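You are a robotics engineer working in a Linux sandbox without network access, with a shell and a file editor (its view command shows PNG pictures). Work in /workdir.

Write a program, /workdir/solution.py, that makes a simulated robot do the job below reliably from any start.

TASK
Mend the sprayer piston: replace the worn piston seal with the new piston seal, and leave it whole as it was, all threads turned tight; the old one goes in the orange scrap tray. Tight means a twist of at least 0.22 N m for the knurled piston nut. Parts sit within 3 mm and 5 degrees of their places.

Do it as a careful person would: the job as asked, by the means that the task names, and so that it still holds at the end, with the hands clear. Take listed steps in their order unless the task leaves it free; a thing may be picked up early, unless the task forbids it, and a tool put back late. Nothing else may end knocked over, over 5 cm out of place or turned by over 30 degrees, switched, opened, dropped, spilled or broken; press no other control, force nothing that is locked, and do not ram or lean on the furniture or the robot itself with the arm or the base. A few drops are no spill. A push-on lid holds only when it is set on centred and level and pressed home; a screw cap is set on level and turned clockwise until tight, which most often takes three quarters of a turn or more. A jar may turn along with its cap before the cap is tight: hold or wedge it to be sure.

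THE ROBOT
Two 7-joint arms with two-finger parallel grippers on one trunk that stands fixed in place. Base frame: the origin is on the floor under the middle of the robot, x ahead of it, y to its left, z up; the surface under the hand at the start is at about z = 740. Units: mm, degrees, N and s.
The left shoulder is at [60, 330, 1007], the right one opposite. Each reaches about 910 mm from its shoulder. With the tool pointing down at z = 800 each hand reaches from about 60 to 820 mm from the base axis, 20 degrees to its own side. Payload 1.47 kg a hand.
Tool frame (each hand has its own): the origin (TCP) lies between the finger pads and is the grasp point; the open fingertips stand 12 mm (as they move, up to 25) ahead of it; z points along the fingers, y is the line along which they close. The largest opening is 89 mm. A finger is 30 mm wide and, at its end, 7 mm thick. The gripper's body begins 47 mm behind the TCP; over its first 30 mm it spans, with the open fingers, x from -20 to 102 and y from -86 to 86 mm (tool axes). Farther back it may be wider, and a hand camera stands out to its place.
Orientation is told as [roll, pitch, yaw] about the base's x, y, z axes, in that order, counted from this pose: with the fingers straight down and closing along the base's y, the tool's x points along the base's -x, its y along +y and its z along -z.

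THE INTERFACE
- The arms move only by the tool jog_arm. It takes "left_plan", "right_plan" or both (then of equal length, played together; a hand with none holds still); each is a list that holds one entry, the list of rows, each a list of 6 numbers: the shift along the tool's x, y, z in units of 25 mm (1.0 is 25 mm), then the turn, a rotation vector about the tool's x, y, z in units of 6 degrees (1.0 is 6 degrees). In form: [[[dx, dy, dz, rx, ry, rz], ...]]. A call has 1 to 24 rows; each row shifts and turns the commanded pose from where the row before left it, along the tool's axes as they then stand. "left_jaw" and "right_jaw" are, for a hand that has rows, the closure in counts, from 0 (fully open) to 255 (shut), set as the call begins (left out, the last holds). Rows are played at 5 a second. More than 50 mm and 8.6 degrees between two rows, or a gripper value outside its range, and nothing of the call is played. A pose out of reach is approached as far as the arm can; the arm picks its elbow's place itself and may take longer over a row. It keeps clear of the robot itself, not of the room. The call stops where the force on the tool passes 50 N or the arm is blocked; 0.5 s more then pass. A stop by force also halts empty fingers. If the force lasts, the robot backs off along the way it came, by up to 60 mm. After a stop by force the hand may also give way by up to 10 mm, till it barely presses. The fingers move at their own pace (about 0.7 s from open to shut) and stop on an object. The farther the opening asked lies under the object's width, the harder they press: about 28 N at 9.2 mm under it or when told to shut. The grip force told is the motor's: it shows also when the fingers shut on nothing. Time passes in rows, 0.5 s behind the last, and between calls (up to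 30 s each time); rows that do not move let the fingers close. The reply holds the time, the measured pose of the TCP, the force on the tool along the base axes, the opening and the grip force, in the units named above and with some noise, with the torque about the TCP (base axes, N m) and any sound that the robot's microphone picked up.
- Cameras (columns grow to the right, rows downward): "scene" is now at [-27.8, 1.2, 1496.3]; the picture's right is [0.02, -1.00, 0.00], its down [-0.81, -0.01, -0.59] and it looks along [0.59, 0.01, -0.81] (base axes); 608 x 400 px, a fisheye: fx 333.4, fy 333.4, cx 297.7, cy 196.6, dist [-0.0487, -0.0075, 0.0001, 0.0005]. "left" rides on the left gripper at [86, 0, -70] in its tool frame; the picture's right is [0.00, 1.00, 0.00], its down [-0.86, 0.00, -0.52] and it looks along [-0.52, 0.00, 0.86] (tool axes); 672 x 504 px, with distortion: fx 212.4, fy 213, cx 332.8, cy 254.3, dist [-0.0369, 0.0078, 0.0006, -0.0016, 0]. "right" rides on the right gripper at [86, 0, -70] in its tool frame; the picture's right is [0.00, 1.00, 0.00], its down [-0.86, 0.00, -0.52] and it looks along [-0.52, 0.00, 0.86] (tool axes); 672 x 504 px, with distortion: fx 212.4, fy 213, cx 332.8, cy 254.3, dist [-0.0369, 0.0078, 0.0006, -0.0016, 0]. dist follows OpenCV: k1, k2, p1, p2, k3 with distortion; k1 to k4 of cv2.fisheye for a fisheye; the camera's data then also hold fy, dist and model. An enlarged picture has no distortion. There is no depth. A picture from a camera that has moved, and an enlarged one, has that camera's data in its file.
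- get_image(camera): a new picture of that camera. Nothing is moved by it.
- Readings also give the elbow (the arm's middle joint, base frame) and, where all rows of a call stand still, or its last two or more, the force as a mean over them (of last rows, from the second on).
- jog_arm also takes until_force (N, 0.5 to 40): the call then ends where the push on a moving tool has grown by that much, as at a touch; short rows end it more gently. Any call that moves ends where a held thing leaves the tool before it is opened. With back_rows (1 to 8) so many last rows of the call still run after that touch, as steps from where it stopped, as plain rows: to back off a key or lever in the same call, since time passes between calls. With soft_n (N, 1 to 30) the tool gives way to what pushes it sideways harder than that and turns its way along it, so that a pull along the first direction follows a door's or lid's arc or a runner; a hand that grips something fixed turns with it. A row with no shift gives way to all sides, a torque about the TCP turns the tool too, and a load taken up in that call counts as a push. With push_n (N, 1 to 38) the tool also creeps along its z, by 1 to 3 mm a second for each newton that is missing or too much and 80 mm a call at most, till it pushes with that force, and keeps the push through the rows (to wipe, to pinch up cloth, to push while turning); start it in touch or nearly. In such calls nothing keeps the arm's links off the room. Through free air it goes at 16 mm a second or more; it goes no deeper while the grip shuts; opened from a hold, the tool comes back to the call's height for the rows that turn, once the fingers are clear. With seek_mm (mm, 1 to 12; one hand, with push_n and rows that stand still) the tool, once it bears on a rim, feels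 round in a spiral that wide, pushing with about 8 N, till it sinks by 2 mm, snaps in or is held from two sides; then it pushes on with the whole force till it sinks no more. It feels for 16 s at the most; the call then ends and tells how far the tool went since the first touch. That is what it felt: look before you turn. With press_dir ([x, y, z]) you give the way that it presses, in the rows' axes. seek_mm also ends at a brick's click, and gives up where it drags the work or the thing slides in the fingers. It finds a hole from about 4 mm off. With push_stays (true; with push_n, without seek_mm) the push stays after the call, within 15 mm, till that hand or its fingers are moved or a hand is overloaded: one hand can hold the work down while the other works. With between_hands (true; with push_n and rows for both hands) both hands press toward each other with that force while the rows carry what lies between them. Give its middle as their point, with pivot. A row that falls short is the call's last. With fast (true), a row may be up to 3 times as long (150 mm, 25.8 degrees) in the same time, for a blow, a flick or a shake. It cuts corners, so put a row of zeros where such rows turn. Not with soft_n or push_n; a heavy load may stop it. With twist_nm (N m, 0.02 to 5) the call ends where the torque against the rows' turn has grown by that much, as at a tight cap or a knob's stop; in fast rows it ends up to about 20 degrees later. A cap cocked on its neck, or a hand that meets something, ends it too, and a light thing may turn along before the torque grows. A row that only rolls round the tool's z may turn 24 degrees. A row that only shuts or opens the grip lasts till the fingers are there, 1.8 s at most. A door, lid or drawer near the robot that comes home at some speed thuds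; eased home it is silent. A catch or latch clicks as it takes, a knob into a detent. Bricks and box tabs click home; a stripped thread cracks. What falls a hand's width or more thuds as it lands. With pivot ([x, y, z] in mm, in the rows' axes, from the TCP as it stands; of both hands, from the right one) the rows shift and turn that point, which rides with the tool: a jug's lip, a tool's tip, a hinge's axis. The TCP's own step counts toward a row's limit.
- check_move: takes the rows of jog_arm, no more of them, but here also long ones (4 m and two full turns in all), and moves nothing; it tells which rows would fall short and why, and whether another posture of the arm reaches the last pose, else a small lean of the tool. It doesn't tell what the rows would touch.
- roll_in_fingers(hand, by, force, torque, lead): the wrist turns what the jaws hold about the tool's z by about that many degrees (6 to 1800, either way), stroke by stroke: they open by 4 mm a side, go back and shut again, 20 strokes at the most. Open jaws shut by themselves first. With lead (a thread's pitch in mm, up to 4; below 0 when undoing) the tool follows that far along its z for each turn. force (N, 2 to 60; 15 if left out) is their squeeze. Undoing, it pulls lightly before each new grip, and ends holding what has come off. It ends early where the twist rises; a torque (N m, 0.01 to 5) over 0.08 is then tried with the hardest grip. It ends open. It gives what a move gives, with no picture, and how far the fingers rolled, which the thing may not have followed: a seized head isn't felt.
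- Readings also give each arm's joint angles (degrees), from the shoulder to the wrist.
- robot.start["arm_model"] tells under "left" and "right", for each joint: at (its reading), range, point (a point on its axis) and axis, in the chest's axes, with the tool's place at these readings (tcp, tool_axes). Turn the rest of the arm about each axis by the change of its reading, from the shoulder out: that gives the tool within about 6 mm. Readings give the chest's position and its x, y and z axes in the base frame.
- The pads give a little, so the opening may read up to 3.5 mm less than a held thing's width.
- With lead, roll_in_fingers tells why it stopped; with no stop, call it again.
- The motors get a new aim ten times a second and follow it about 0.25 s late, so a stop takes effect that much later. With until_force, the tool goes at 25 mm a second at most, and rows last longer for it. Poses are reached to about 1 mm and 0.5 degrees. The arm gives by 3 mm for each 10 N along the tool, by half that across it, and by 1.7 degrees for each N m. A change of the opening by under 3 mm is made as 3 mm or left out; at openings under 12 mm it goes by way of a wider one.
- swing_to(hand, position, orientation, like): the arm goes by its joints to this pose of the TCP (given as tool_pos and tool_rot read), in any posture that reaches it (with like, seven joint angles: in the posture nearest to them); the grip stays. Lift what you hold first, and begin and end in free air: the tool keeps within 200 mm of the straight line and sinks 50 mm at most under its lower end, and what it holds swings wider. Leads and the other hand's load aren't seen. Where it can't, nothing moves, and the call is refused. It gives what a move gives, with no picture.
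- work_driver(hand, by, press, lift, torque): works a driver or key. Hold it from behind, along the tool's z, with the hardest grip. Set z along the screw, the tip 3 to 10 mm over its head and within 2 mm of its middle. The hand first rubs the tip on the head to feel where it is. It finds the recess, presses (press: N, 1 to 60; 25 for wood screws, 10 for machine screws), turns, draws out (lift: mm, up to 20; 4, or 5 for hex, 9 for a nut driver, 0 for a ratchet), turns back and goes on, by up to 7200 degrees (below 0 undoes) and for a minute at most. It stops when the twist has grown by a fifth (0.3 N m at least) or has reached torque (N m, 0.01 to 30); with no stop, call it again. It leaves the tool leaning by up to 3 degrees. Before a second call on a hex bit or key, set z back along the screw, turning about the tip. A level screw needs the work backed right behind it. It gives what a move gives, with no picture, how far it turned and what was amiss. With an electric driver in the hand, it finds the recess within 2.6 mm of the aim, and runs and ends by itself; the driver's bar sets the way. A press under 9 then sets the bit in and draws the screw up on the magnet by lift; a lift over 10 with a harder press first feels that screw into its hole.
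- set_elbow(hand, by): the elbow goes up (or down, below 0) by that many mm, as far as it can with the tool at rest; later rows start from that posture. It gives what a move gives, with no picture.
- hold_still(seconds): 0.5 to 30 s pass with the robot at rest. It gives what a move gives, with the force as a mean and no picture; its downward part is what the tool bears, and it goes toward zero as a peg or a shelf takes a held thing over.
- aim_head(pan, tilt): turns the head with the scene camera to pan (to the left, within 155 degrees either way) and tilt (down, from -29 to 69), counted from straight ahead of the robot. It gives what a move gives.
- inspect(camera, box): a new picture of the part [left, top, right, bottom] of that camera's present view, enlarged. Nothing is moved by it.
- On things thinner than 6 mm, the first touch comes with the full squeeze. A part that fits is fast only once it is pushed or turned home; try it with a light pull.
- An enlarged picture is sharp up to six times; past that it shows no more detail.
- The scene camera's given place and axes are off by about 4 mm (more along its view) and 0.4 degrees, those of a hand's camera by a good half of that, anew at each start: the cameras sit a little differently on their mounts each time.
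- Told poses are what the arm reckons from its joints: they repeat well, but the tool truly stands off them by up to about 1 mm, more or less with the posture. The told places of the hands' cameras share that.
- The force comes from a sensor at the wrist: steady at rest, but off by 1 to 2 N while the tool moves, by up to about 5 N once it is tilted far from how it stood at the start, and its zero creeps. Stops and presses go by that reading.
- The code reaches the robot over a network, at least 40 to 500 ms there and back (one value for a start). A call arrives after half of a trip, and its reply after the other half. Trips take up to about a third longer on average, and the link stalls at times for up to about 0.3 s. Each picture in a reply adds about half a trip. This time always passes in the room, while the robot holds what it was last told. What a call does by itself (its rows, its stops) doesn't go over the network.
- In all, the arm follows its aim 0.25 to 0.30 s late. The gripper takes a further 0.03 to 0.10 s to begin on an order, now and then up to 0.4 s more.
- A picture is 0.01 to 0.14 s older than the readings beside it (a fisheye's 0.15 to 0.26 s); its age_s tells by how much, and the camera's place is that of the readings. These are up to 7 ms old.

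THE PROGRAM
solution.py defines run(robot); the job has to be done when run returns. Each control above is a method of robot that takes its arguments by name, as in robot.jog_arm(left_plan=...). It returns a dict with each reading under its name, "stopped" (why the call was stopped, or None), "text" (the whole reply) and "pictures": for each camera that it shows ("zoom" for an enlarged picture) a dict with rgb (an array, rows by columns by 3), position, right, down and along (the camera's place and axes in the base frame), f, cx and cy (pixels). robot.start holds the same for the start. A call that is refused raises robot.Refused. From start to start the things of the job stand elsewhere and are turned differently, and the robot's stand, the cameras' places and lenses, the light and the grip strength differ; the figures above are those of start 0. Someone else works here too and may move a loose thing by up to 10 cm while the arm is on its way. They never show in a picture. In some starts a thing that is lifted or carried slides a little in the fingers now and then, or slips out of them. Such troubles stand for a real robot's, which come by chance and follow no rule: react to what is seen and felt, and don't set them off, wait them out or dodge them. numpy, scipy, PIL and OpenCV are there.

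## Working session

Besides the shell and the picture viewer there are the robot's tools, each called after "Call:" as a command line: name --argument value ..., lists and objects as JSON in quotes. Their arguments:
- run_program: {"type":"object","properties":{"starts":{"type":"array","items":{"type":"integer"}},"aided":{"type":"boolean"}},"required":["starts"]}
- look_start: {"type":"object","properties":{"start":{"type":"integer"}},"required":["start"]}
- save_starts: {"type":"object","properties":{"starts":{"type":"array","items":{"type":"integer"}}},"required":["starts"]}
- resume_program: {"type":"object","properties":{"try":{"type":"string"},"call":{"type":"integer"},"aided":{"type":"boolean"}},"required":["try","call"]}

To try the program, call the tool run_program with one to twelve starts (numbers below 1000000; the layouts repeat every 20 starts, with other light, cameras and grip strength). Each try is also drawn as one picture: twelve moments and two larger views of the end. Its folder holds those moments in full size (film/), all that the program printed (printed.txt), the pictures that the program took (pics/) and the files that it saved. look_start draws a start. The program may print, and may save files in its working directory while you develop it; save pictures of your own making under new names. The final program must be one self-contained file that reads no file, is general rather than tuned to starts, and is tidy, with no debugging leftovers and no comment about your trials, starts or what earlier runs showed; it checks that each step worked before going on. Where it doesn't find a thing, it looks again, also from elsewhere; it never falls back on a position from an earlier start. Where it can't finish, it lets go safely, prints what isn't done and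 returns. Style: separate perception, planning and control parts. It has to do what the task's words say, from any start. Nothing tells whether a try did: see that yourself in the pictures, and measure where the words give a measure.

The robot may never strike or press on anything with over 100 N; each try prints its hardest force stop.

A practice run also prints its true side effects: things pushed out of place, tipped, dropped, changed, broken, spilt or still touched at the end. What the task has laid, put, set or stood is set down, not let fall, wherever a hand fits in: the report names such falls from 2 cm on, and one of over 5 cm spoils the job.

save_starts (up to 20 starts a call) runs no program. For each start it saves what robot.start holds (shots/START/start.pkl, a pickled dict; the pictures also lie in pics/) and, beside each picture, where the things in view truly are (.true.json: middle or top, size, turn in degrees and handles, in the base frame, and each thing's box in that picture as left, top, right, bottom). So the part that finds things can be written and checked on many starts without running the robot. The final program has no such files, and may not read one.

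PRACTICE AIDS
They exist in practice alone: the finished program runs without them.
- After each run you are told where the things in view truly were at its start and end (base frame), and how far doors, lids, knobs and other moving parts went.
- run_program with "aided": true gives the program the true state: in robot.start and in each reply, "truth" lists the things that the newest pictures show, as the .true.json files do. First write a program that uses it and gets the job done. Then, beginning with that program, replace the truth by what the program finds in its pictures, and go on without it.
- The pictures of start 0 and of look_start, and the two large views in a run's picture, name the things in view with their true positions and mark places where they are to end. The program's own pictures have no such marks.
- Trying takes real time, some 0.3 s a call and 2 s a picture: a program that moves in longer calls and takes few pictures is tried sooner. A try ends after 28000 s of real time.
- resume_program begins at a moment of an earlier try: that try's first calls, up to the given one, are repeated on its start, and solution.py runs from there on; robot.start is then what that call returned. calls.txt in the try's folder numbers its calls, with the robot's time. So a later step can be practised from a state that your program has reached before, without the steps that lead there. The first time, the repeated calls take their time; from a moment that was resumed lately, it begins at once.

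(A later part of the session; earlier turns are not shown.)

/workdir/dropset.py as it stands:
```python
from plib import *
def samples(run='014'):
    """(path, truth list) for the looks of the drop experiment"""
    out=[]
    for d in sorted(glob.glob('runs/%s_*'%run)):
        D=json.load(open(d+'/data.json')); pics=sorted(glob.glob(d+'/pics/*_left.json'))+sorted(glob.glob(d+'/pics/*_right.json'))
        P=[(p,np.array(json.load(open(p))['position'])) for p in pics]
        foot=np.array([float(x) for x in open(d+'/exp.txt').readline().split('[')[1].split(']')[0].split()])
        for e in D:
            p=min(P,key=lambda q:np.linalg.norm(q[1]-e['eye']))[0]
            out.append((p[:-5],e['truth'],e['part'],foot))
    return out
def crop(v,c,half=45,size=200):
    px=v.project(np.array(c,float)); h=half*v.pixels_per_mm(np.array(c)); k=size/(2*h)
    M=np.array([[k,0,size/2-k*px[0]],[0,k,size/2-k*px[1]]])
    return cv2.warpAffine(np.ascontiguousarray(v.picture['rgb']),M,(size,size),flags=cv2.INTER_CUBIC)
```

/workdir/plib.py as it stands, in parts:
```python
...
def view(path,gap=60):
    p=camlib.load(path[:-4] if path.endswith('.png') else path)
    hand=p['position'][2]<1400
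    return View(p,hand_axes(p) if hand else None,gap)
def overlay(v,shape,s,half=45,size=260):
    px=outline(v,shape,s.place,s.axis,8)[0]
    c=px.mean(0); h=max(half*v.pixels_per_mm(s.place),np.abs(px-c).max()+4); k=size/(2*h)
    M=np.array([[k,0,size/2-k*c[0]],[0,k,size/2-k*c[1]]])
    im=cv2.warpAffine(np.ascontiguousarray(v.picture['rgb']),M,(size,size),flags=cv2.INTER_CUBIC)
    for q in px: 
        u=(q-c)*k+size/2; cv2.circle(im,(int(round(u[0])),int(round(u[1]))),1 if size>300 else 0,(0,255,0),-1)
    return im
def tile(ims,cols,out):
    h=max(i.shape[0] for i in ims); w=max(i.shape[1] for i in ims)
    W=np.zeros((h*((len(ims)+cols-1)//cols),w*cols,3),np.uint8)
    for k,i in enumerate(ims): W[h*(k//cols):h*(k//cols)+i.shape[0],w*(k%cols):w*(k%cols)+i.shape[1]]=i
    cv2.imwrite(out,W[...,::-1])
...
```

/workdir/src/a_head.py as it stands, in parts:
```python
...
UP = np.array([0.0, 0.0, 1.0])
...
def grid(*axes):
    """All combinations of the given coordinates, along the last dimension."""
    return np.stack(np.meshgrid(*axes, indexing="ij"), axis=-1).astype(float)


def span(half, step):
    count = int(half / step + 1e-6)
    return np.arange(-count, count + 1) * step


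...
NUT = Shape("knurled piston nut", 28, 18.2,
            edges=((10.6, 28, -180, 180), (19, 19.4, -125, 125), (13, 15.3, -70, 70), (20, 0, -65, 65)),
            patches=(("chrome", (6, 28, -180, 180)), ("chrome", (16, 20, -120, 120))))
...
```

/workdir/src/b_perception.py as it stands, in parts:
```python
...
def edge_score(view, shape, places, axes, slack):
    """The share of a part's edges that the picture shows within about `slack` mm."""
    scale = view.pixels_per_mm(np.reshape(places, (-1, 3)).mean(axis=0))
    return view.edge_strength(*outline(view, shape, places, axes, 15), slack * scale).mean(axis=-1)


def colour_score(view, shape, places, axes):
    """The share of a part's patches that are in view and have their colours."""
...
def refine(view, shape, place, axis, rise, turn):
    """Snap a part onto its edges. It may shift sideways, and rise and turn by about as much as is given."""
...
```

Call:
run_program --starts '[168,170,177,182]' --aided true

```text
start 168: the program ran to its end; ended at 1197 s after 564 calls; force stops 0; side effects: none; picture: runs/021_start168/film.png
truly, at the start (base frame, mm): new piston seal middle [430.0, -37.0, 747.0], turned 149.0 degrees; blue packing ring middle [540.0, 70.0, 821.0], turned -90.0 degrees; leather packing ring middle [540.0, 70.0, 832.0], turned -90.0 degrees; blue packing ring middle [540.0, 70.0, 843.0], turned -90.0 degrees; brass gland middle [540.0, 70.0, 855.0], turned -90.0 degrees; knurled piston nut middle [540.0, 70.0, 875.0], turned -90.0 degrees; worn piston seal middle [540.0, 70.0, 809.0], turned -90.0 degrees; scrap top [511.0, -160.0, 744.0], turned 89.0 degrees; orange scrap tray middle [511.0, -160.0, 752.0], turned 89.0 degrees
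truly, at the end (base frame, mm): new piston seal middle [540.0, 70.0, 809.0], turned 148.0 degrees; blue packing ring middle [540.0, 70.0, 821.0], turned 124.0 degrees; leather packing ring middle [540.0, 70.0, 832.0], turned -44.0 degrees; blue packing ring middle [540.0, 70.0, 843.0], turned -96.0 degrees; brass gland middle [540.0, 70.0, 855.0], turned -73.0 degrees; knurled piston nut middle [540.0, 70.0, 875.0], turned 37.0 degrees; worn piston seal middle [507.0, -159.0, 751.0], turned -106.0 degrees; scrap top [511.0, -160.0, 744.0], turned 89.0 degrees; arm cover middle [430.0, 456.0, 757.0], turned -90.0 degrees; white sample box right front ear middle [370.0, -491.0, 741.0], turned to -0.0 degrees (shut 90.0, open 0.0); hinge damper middle [427.0, 514.0, 762.0], turned -90.0 degrees; white sample box inner wall middle [475.0, -440.0, 741.0], turned to 0.0 degrees (shut 90.0, open 0.0); flange cover middle [477.0, 485.0, 755.0], turned -90.0 degrees; white sample box wall top middle [475.0, -466.0, 741.0], turned to -0.0 degrees (shut 90.0, open 0.0); white sample box front wall middle [475.0, -493.0, 741.0], turned to -0.0 degrees (shut 90.0, open 0.0); fittings board middle [505.0, 485.0, 752.0], turned -90.0 degrees
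truly, parts that move: white sample box right front ear turns from 90 (shut) to 0 (open) degrees: -0 at the start, -0 to -0 on the way, -0 at the end; white sample box inner wall turns from 90 (shut) to 0 (open) degrees: 0 at the start, 0 to 0 on the way, 0 at the end; white sample box wall top turns from 90 (shut) to 0 (open) degrees: -0 at the start, -0 to -0 on the way, -0 at the end; white sample box front wall turns from 90 (shut) to 0 (open) degrees: -0 at the start, -0 to -0 on the way, -0 at the end; white sample box left front ear turns from 90 (shut) to 0 (open) degrees: -0 at the start, -0 to -0 on the way, -0 at the end
The nut has borne a twist of 0.44 N m.
The piston is whole on its new seal, the nut is tight and the worn seal is in the scrap tray.

start 170: the program ran to its end; ended at 1057 s after 485 calls; force stops 0; side effects: none; picture: runs/021_start170/film.png
truly, at the start (base frame, mm): new piston seal middle [423.0, -63.0, 747.0], turned 109.0 degrees; blue packing ring middle [540.0, 70.0, 821.0], turned -90.0 degrees; leather packing ring middle [540.0, 70.0, 832.0], turned -90.0 degrees; blue packing ring middle [540.0, 70.0, 843.0], turned -90.0 degrees; brass gland middle [540.0, 70.0, 855.0], turned -90.0 degrees; knurled piston nut middle [540.0, 70.0, 875.0], turned -90.0 degrees; worn piston seal middle [540.0, 70.0, 809.0], turned -90.0 degrees; scrap top [533.0, -117.0, 744.0], turned 88.0 degrees; orange scrap tray middle [533.0, -117.0, 752.0], turned 88.0 degrees
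truly, at the end (base frame, mm): new piston seal middle [540.0, 70.0, 809.0], turned 134.0 degrees; blue packing ring middle [540.0, 70.0, 821.0], turned -100.0 degrees; leather packing ring middle [540.0, 70.0, 832.0], turned -72.0 degrees; blue packing ring middle [540.0, 70.0, 843.0], turned -101.0 degrees; brass gland middle [540.0, 70.0, 855.0], turned -114.0 degrees; knurled piston nut middle [540.0, 70.0, 875.0], turned -31.0 degrees; worn piston seal middle [531.0, -120.0, 751.0], turned -101.0 degrees; scrap top [533.0, -117.0, 744.0], turned 88.0 degrees; arm cover middle [430.0, 456.0, 757.0], turned -90.0 degrees; white sample box right front ear middle [370.0, -491.0, 741.0], turned to -0.0 degrees (shut 90.0, open 0.0); hinge damper middle [427.0, 514.0, 762.0], turned -90.0 degrees; white sample box inner wall middle [475.0, -439.0, 741.0], turned to 0.0 degrees (shut 90.0, open 0.0); flange cover middle [477.0, 485.0, 755.0], turned -90.0 degrees; white sample box wall top middle [475.0, -466.0, 741.0], turned to -0.0 degrees (shut 90.0, open 0.0); white sample box front wall middle [475.0, -493.0, 741.0], turned to -0.0 degrees (shut 90.0, open 0.0); fittings board middle [505.0, 485.0, 752.0], turned -90.0 degrees
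truly, parts that move: white sample box right front ear turns from 90 (shut) to 0 (open) degrees: -0 at the start, -0 to -0 on the way, -0 at the end; white sample box inner wall turns from 90 (shut) to 0 (open) degrees: 0 at the start, 0 to 0 on the way, 0 at the end; white sample box wall top turns from 90 (shut) to 0 (open) degrees: -0 at the start, -0 to -0 on the way, -0 at the end; white sample box front wall turns from 90 (shut) to 0 (open) degrees: -0 at the start, -0 to -0 on the way, -0 at the end; white sample box left front ear turns from 90 (shut) to 0 (open) degrees: -0 at the start, -0 to -0 on the way, -0 at the end
The nut has borne a twist of 0.50 N m.
The piston is whole on its new seal, the nut is tight and the worn seal is in the scrap tray.

start 177: the program ran to its end; ended at 1059 s after 500 calls; force stops 0; side effects: none; picture: runs/021_start177/film.png
truly, at the start (base frame, mm): new piston seal middle [550.0, 38.0, 747.0], turned -113.0 degrees; blue packing ring middle [640.0, 120.0, 821.0], turned -90.0 degrees; leather packing ring middle [640.0, 120.0, 832.0], turned -90.0 degrees; blue packing ring middle [640.0, 120.0, 843.0], turned -90.0 degrees; brass gland middle [640.0, 120.0, 855.0], turned -90.0 degrees; knurled piston nut middle [640.0, 120.0, 875.0], turned -90.0 degrees; worn piston seal middle [640.0, 120.0, 809.0], turned -90.0 degrees; scrap top [612.0, -95.0, 744.0], turned -71.0 degrees
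truly, at the end (base frame, mm): new piston seal middle [640.0, 120.0, 809.0], turned -145.0 degrees; blue packing ring middle [640.0, 120.0, 821.0], turned -141.0 degrees; leather packing ring middle [640.0, 120.0, 832.0], turned -79.0 degrees; blue packing ring middle [640.0, 120.0, 843.0], turned -50.0 degrees; brass gland middle [640.0, 120.0, 855.0], turned -106.0 degrees; knurled piston nut middle [508.0, 90.0, 754.0], turned 150.0 degrees; worn piston seal middle [601.0, -95.0, 751.0], turned 126.0 degrees; scrap top [612.0, -95.0, 744.0], turned -71.0 degrees; white sample box right front ear middle [470.0, -441.0, 741.0], turned to -0.0 degrees (shut 90.0, open 0.0); door buffer middle [480.0, 535.0, 752.0], turned -90.0 degrees; arm cover middle [530.0, 506.0, 757.0], turned -90.0 degrees; white sample box right side middle [470.0, -548.0, 741.0], turned to 0.0 degrees (shut 90.0, open 0.0); white sample box inner wall middle [575.0, -390.0, 741.0], turned to 0.0 degrees (shut 90.0, open 0.0)
truly, parts that move: white sample box right front ear turns from 90 (shut) to 0 (open) degrees: -0 at the start, -0 to -0 on the way, -0 at the end; white sample box right side turns from 90 (shut) to 0 (open) degrees: 0 at the start, 0 to 0 on the way, 0 at the end; white sample box inner wall turns from 90 (shut) to 0 (open) degrees: 0 at the start, 0 to 0 on the way, 0 at the end; white sample box wall top turns from 90 (shut) to 0 (open) degrees: -0 at the start, -0 to -0 on the way, -0 at the end; white sample box front wall turns from 90 (shut) to 0 (open) degrees: -0 at the start, -0 to -0 on the way, -0 at the end; white sample box left front ear turns from 90 (shut) to 0 (open) degrees: -0 at the start, -0 to -0 on the way, -0 at the end
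Stopped: the left hand cannot get to [687. 111. 930.]. Not done: start the nut on its thread; turn the nut tight; check the finished piston; check that the worn seal is still in the tray.

start 182: the program ran to its end; ended at 1094 s after 490 calls; force stops 0; side effects: none; picture: runs/021_start182/film.png
truly, at the start (base frame, mm): new piston seal middle [381.0, 50.0, 747.0], turned 87.0 degrees; blue packing ring middle [490.0, 70.0, 821.0], turned -90.0 degrees; leather packing ring middle [490.0, 70.0, 832.0], turned -90.0 degrees; blue packing ring middle [490.0, 70.0, 843.0], turned -90.0 degrees; brass gland middle [490.0, 70.0, 855.0], turned -90.0 degrees; knurled piston nut middle [490.0, 70.0, 875.0], turned -90.0 degrees; worn piston seal middle [490.0, 70.0, 809.0], turned -90.0 degrees; scrap top [438.0, -102.0, 744.0], turned -96.0 degrees; orange scrap tray middle [438.0, -102.0, 752.0], turned -96.0 degrees; white sample box inner wall middle [425.0, -439.0, 741.0], turned to 0.0 degrees (shut 90.0, open 0.0)
truly, at the end (base frame, mm): new piston seal middle [490.0, 70.0, 809.0], turned 97.0 degrees; blue packing ring middle [490.0, 70.0, 821.0], turned -114.0 degrees; leather packing ring middle [490.0, 70.0, 832.0], turned -76.0 degrees; blue packing ring middle [490.0, 70.0, 843.0], turned 143.0 degrees; brass gland middle [490.0, 70.0, 855.0], turned -46.0 degrees; knurled piston nut middle [490.0, 70.0, 875.0], turned 6.0 degrees; worn piston seal middle [439.0, -100.0, 751.0], turned -97.0 degrees; scrap top [438.0, -102.0, 744.0], turned -96.0 degrees; arm cover middle [380.0, 456.0, 757.0], turned -90.0 degrees; hinge damper middle [377.0, 514.0, 762.0], turned -90.0 degrees; white sample box inner wall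 middle [425.0, -439.0, 741.0], turned to 0.0 degrees (shut 90.0, open 0.0); white sample box right front ear middle [320.0, -491.0, 741.0], turned to -0.0 degrees (shut 90.0, open 0.0); flange cover middle [427.0, 485.0, 755.0], turned -90.0 degrees; white sample box wall top middle [425.0, -466.0, 741.0], turned to -0.0 degrees (shut 90.0, open 0.0); white sample box front wall middle [425.0, -493.0, 741.0], turned to -0.0 degrees (shut 90.0, open 0.0); fittings board middle [455.0, 485.0, 752.0], turned -90.0 degrees
truly, parts that move: white sample box inner wall turns from 90 (shut) to 0 (open) degrees: 0 at the start, 0 to 0 on the way, 0 at the end; white sample box right front ear turns from 90 (shut) to 0 (open) degrees: -0 at the start, -0 to -0 on the way, -0 at the end; white sample box wall top turns from 90 (shut) to 0 (open) degrees: -0 at the start, -0 to -0 on the way, -0 at the end; white sample box front wall turns from 90 (shut) to 0 (open) degrees: -0 at the start, -0 to -0 on the way, -0 at the end; white sample box right side turns from 90 (shut) to 0 (open) degrees: 0 at the start, 0 to 0 on the way, 0 at the end; white sample box left front ear turns from 90 (shut) to 0 (open) degrees: -0 at the start, -0 to -0 on the way, -0 at the end
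The nut has borne a twist of 0.44 N m.
The piston is whole on its new seal, the nut is tight and the worn seal is in the scrap tray.
```

```bash
cd /workdir; python3 faults.py 021 | cut -c1-200; tail -75 runs/021_start177/log.txt | cut -c1-260
```

```text
== 021_start168 The nut has borne a twist of 0.44 N m. The piston is whole on its new seal, the nut is tight and the worn seal is in the scrap tray.
L laid 
  50 set_aside brass plate: (272 75) rod=None L g L GRIP43 laid 
  84 set_aside blue plate: (234 72) rod=None L g L GRIP43 laid 
  120 set_aside leather rod: (1) rod=109 SLIP rod=87 laid 
  167 set_aside blue plate: (131 66) rod=None L g L touch4 GRIP44 laid 
  220 scrap worn rod: (1) rod=100 laid L g L GRIP43 
  251 fit new plate: (231 77) rod=None L g L GRIP45 badhold laid g L GRIP42 ON g L GRIP42 
  316 fit blue rod: (2) rod=109 badhold laid g L GRIP43 ON g L GRIP42 
  361 fit leather rod: (0) rod=109 badhold laid g L GRIP43 ON g L GRIP42 ON g L GRIP43 ON g L GRIP36 
  443 fit knurled side: L134 g L- L- L85 g L90 g L91 GRIP35 laid g L GRIP36 ON L
== 021_start170 The nut has borne a twist of 0.50 N m. The piston is whole on its new seal, the nut is tight and the worn seal is in the scrap tray.
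L 
  36 set_aside knurled side: L180 g L180 GRIP36 laid g L134 g L136 GRIP35 laid g L89 g L88 g L89 GRIP35 laid g L GRIP35 laid 
  120 set_aside brass rod: (2) rod=109 laid 
  147 set_aside blue rod: (1) SLIP rod=98 laid laid laid laid L g L GRIP43 
  220 fit new plate: (268 78) rod=None L g/ L GRIP43 badhold laid g L GRIP43 ON g L GRIP43 ON g L GRIP43 
  305 fit leather plate: (262 75) rod=None L g L GRIP43 ON g L GRIP43 ON g L GRIP43 
  365 fit brass rod: (4) rod=109 ON g L GRIP36 
  395 fit knurled side: SLIP L g L GRIP36 ON L
== 021_start177  hand cannot get to [687. 111. 930.]. Not done: start the nut on its thread; turn the nut tight; check the finished piston; check that the worn seal is still in the tray.
L laid laid 
  62 set_aside blue plate: (252 78) rod=None L g L GRIP43 laid 
  98 set_aside leather rod: (2) rod=109 laid 
  126 set_aside blue rod: (2) rod=100 laid 
  155 scrap worn plate: (131 70) rod=None L g L- L GRIP45 laid L g L GRIP32 g L g L GRIP43 
  220 fit new rod: (0) rod=62 ON g L GRIP43 
  270 fit blue plate: (88 76) rod=None L g L GRIP43 ON g L GRIP43 ON g L GRIP43 
  340 fit blue plate: (256 67) rod=None L g L touch5 GRIP45 badhold laid g L GRIP43 ON g L GRIP43 
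  394 fit brass plate: (238 88) rod=None L g L GRIP43 badhold laid g L GRIP43 ON g L GRIP36 
  446 fit knurled side: L180 g L180 GRIP36 SLIP L180 g L180 GRIP36 laid g L134 g L136 GRIP35 SLIP L172 g/ REACH@496 REACH@497
== 021_start182 The nut has borne a twist of 0.44 N m. The piston is whole on its new seal, the nut is tight and the worn seal is in the scrap tray.
L laid 
  52 set_aside brass rod: (3) rod=109 laid 
  82 set_aside blue plate: (177 52) rod=None L g/ L GRIP43 laid 
  119 set_aside leather plate: (220 64) rod=None L g L GRIP42 laid laid laid L g L GRIP44 ON g L GRIP44 ON g L GRIP44 
  218 fit leather rod: (4) rod=100 badhold laid g L GRIP43 ON g L GRIP44 
  265 fit blue plate: (141 56) rod=None L g/ L GRIP43 badhold laid g L GRIP42 ON g L GRIP43 
  320 fit brass plate: (259 79) rod=None L g L GRIP42 badhold laid g L GRIP43 ON g L GRIP36 
  372 fit knurled side: L g L87 g L92 GRIP36 laid g L g L GRIP35 ON L
465 959.1 search_views/travel/move l [478.5, 174.6, 930.4] [-0.1, 0.1, 49.8] F [0.6, 0.3, -0.1] Tz -0.02 w 62.3 0.1 j -15 -111 
466 None get_image left <genexpr>/search_views/look
      TRUE new p[640, 120, 809] t0 blue [640, 120, 821] t0 leath[640, 120, 832] t0 blue [640, 120, 843] t0 brass[640, 120, 855] t0 knurl[485, 174, 754] t180 worn [601, -95, 751] t0 orang[612, -95, 752] t0
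   >> find ['knurled', '[784.7 116.3 740.5] e0.66 c0.86 tilt0.0', '[593.8 -90.9 740.5] e0.53 c1.00 tilt0.0']
   >> find ['knurled', '[811.3 103.5 757.3] e0.47 c1.00 tilt128.7']
   >> find ['knurled']
   >> find ['knurled', '[481.8 169.7 774.9] e0.78 c1.00 tilt179.1', '[599.1 -94.8 765.1] e0.63 c1.00 tilt175.2']
   >> locate (True, 'knurled', [481.7, 169.5, 746.9], [-0.01, -0.02, -1.0])
   >> plan_grasp [49.0, 0.0]
467 972.8 approach/travel/move l [481.6, 169.3, 930.1] [-0.1, 0.1, 49.4] F [0.1, 0.4, 0.2] Tz -0.02 w 54.4 0.0 j -15 -111 
468 976.5 pick/approach/feel l [481.9, 169.0, 855.0] [-0.1, 0.1, 49.4] F [0.2, 0.1, 0.5] Tz -0.01 w 54.4 0.0 j -14 -106 until=5.0 
469 None inspect left pick/approach/look_closely
      TRUE new p[640, 120, 809] t0 blue [640, 120, 821] t0 leath[640, 120, 832] t0 blue [640, 120, 843] t0 brass[640, 120, 855] t0 knurl[485, 174, 754] t180 worn [601, -95, 751] t0 orang[612, -95, 752] t0
   >> find ['knurled']
   >> find ['knurled']
   >> find ['knurled']
   >> find ['knurled', '[482.  170.2 773. ] e0.59 c0.90 tilt179.7']
   >> locate (True, 'knurled', [482.0, 170.2, 745.0], [0.0, 0.0, -1.0])
470 980.2 take/pick/move l [481.8, 170.3, 855.2] [-0.1, 0.1, 49.4] F [0.1, 0.4, 0.8] Tz -0.02 w 54.4 0.1 j -14 -106 
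471 984.3 take/pick/feel l [482.7, 170.2, 771.6] [-0.1, 0.1, 49.4] F [0.5, -0.1, 0.1] Tz 0.0 w 54.4 0.0 j -10 -97 until=5.0 
472 986.2 take/pick/grip l [482.6, 170.2, 771.5] [-0.2, 0.1, 49.4] F [0.5, 0.0, 0.2] Tz 0.0 w 36.7 27.4 j -10 -97 
473 989.8 park/travel/move l [469.0, 179.2, 929.8] [0.1, 0.2, 114.7] F [0.6, 0.2, -1.2] Tz -0.01 w 36.7 27.6 j -16 -48 
474 None get_image left turn_up/park/look
      TRUE new p[640, 120, 809] t0 blue [640, 120, 821] t0 leath[640, 120, 832] t0 blue [640, 120, 843] t0 brass[640, 120, 855] t0 knurl[467, 184, 912] t180 worn [601, -95, 751] t0 orang[612, -95, 752] t0
   >> is_bare True
475 991.8 park/lay_down/move l [468.9, 179.4, 929.6] [0.0, 45.2, 114.7] F [0.8, 1.9, -0.9] Tz -0.2 w 36.7 26.9 j -6 -111 
476 993.1 park/lay_down/move l [470.0, 178.8, 825.1] [-0.1, 45.1, 114.6] F [1.3, 2.0, -0.9] Tz -0.24 w 36.7 26.5 j -4 -136 
477 995.8 park/lay_down/feel l [469.8, 179.1, 778.6] [0.0, 45.1, 114.7] F [1.0, 1.8, -1.2] Tz -0.2 w 36.7 26.9 j -7 -147 until=5.0 
478 997.4 park/lay_down/feel l [469.7, 178.9, 773.1] [0.0, 45.1, 114.7] F [0.5, 2.0, 0.6] Tz -0.18 w 36.7 26.8 j -7 -148 until=4 stopped in row 5 (left hand): the force on the tool changed by as much as was asked; the commanded pose now li
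479 998.9 park/lay_down/release l [469.6, 178.9, 773.0] [0.0, 45.1, 114.7] F [0.6, 1.9, 0.5] Tz -0.17 w 48.2 0.0 j -7 -148 
480 1001.8 lay_down/travel/move l [469.6, 179.7, 929.6] [0.0, -0.3, 114.9] F [0.0, -0.3, 0.4] Tz -0.01 w 48.2 0.2 j -16 -47 
   >> plan_grasp [50.0, 0.0]
481 1004.3 approach/travel/move l [469.8, 180.0, 930.5] [0.1, -0.3, 49.7] F [0.5, 0.0, 0.3] Tz -0.02 w 54.4 0.0 j -11 -112 
482 1008.0 pick/approach/feel l [469.5, 179.4, 854.5] [0.1, -0.3, 49.8] F [0.1, 0.3, 0.5] Tz -0.01 w 54.4 0.0 j -10 -108 until=5.0 
483 None inspect left pick/approach/look_closely
      TRUE new p[640, 120, 809] t0 blue [640, 120, 821] t0 leath[640, 120, 832] t0 blue [640, 120, 843] t0 brass[640, 120, 855] t0 knurl[476, 173, 757] t135 worn [601, -95, 751] t0 orang[612, -95, 752] t0
   >> find ['knurled']
   >> find ['knurled']
   >> find ['knurled', '[472.5 180.3 767.1] e0.54 c1.00 tilt134.0']
   >> find ['knurled']
   >> locate (True, 'knurled', [473.6, 170.3, 743.4], [0.07, -0.72, -0.69])
   >> plan_grasp [94.0, 0.0]
484 1013.9 approach/travel/move l [473.5, 170.2, 929.1] [0.0, -0.3, 94.0] F [0.1, 0.4, 0.0] Tz -0.02 w 54.4 0.1 j -11 -66 
485 1017.6 pick/approach/feel l [473.4, 170.6, 853.9] [0.1, -0.3, 93.9] F [0.5, 0.1, 0.3] Tz -0.01 w 54.4 0.1 j -10 -62 until=5.0 
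486 None inspect left pick/approach/look_closely
      TRUE new p[640, 120, 809] t0 blue [640, 120, 821] t0 leath[640, 120, 832] t0 blue [640, 120, 843] t0 brass[640, 120, 855] t0 knurl[476, 173, 757] t135 worn [601, -95, 751] t0 orang[612, -95, 752] t0
   >> find ['knurled']
   >> find ['knurled', '[473.9 179.5 768.6] e0.57 c1.00 tilt136.1']
   >> find ['knurled']
   >> find ['knurled']
   >> locate (True, 'knurled', [475.6, 169.9, 744.5], [0.12, -0.68, -0.72])
487 1021.3 take/pick/move l [475.5, 170.7, 854.0] [0.0, -0.3, 93.9] F [0.6, -0.3, 0.2] Tz -0.01 w 54.4 0.0 j -10 -62 
488 1025.4 take/pick/feel l [475.9, 170.5, 770.9] [0.0, -0.3, 93.9] F [0.4, 0.2, 0.3] Tz -0.01 w 54.4 0.0 j -10 -52 until=5.0 
489 1027.3 take/pick/grip l [475.7, 170.6, 770.8] [0.0, -0.3, 93.9] F [0.7, 0.5, 0.9] Tz -0.02 w 35.6 27.3 j -10 -52 
490 1029.7 park/travel/move l [469.6, 179.9, 929.8] [0.0, -0.2, 115.0] F [0.8, 0.1, -1.4] Tz -0.02 w 35.6 27.2 j -16 -47 
491 None get_image left turn_up/park/look
      TRUE new p[640, 120, 809] t0 blue [640, 120, 821] t0 leath[640, 120, 832] t0 blue [640, 120, 843] t0 brass[640, 120, 855] t0 knurl[468, 183, 916] t135 worn [601, -95, 751] t0 orang[612, -95, 752] t0
   >> is_bare True
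492 1031.7 park/lay_down/move l [469.1, 179.1, 929.0] [-0.1, 43.2, 114.7] F [1.0, 2.1, 0.9] Tz -0.23 w 24.5 0.2 j -7 -108 stopped in row 6 (left hand): the held thing left the tool; the commanded pose is now the measured one heard: thud
493 1033.3 fit/find_dropped/release l [469.4, 178.9, 928.5] [0.0, 43.3, 114.9] F [1.1, 2.2, 0.7] Tz -0.23 w 62.3 0.1 j -7 -108 
494 1036.2 search_views/travel/move l [469.7, 179.5, 930.4] [0.0, -0.2, 49.6] F [0.1, 0.7, 0.1] Tz -0.01 w 62.3 0.1 j -3 -112 
495 None get_image left <genexpr>/search_views/look
      TRUE new p[640, 120, 809] t0 blue [640, 120, 821] t0 leath[640, 120, 832] t0 blue [640, 120, 843] t0 brass[640, 120, 855] t0 knurl[508, 90, 754] t0 worn [601, -95, 751] t0 orang[612, -95, 752] t0
   >> find ['knurled', '[791.3 113.2 740.5] e0.69 c0.86 tilt0.0', '[593.1 -88.9 740.5] e0.58 c1.00 tilt0.0']
   >> find ['knurled', '[817.  121.9 756.1] e0.52 c1.00 tilt120.2', '[776.9 100.  761.7] e0.48 c0.71 tilt93.3']
   >> find ['knurled']
   >> find ['knurled', '[600.9 -96.5 763.2] e0.55 c1.00 tilt174.4', '[688.9 110.3 775. ] e0.56 c0.81 tilt172.2']
   >> locate (True, 'knurled', [687.0, 110.6, 747.2], [-0.13, 0.02, -0.99])
   >> plan_grasp [166.0, -15.0]
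496 1052.3 approach/travel/move l [663.9, 117.8, 929.5] [0.0, -13.4, 154.2] F [0.5, -0.5, -0.1] Tz -0.03 w 54.4 0.1 j 18 -4  left hand out of reach, approached as far as the arm can: row 14 (row 14: the arm is stretched; short by 9.0 mm and 4.0 degrees)
497 1053.3 approach/travel/move l [663.8, 117.9, 930.1] [0.0, -13.4, 154.6] F [0.5, -0.4, 0.1] Tz -0.02 w 54.4 0.1 j 18 -4 until=15  left hand out of reach, approached as far as the arm can: row 1 (row 1: the arm is stretched; short by 12.0 mm and 5.0 degrees)
498 1054.6 clear_away/release l [663.8, 118.0, 930.0] [0.0, -13.4, 154.6] F [0.4, -0.4, 0.0] Tz -0.03 w 54.4 0.0 j 18 -4 
499 1058.0 rest/travel/move l [310.1, 331.1, 1099.1] [-0.1, 0.1, 69.8] F [0.2, 0.3, 0.4] Tz -0.02 w 54.4 0.1 j 9 -105 
500 1058.9 clear_away/rest/swing_home l [310.6, 330.1, 1099.9] [0.0, 0.0, 69.9] F [0.8, 0.4, 0.1] Tz -0.02 w 54.4 0.0 j 11 -104 position=[310.0, 330.0, 1100.0] orientation=[0, 0, 70.0] 
END real 3647.544340133667
```

```bash
cd /workdir; cat > t19.py <<'E'
from plib import *
p=sorted(glob.glob('runs/021_start177/pics/*_left.png'))[-1]; print(p)
v=view(p,62); c=np.array([505.,87,740])
from dropset import crop
ims=[v.picture['rgb'],crop(v,c+14*UP,45,504)]
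middles=c+grid(span(8,1),span(8,1),[0])[:,:,0]
e=edge_score(v,NUT,middles,UP,1.2); k=colour_score(v,NUT,middles,UP); i=np.unravel_index(e.argmax(),e.shape); print(middles[i],e[i],k[i])
s=refine(v,NUT,middles[i],UP,0,0); print(s); ims.append(overlay(v,NUT,s,45,504))
tile(ims,3,'v/a.png')
E
python3 t19.py
```

```text
runs/021_start177/pics/550_left.png
[509.  88. 740.] 0.492196224984052 1.0
Sighting(place=array([508.55455483,  87.89654813, 739.99997657]), axis=array([9.78383370e-07, 7.30840886e-08, 1.00000000e+00]), edges=0.4785061746994416, colour=1.0)
```

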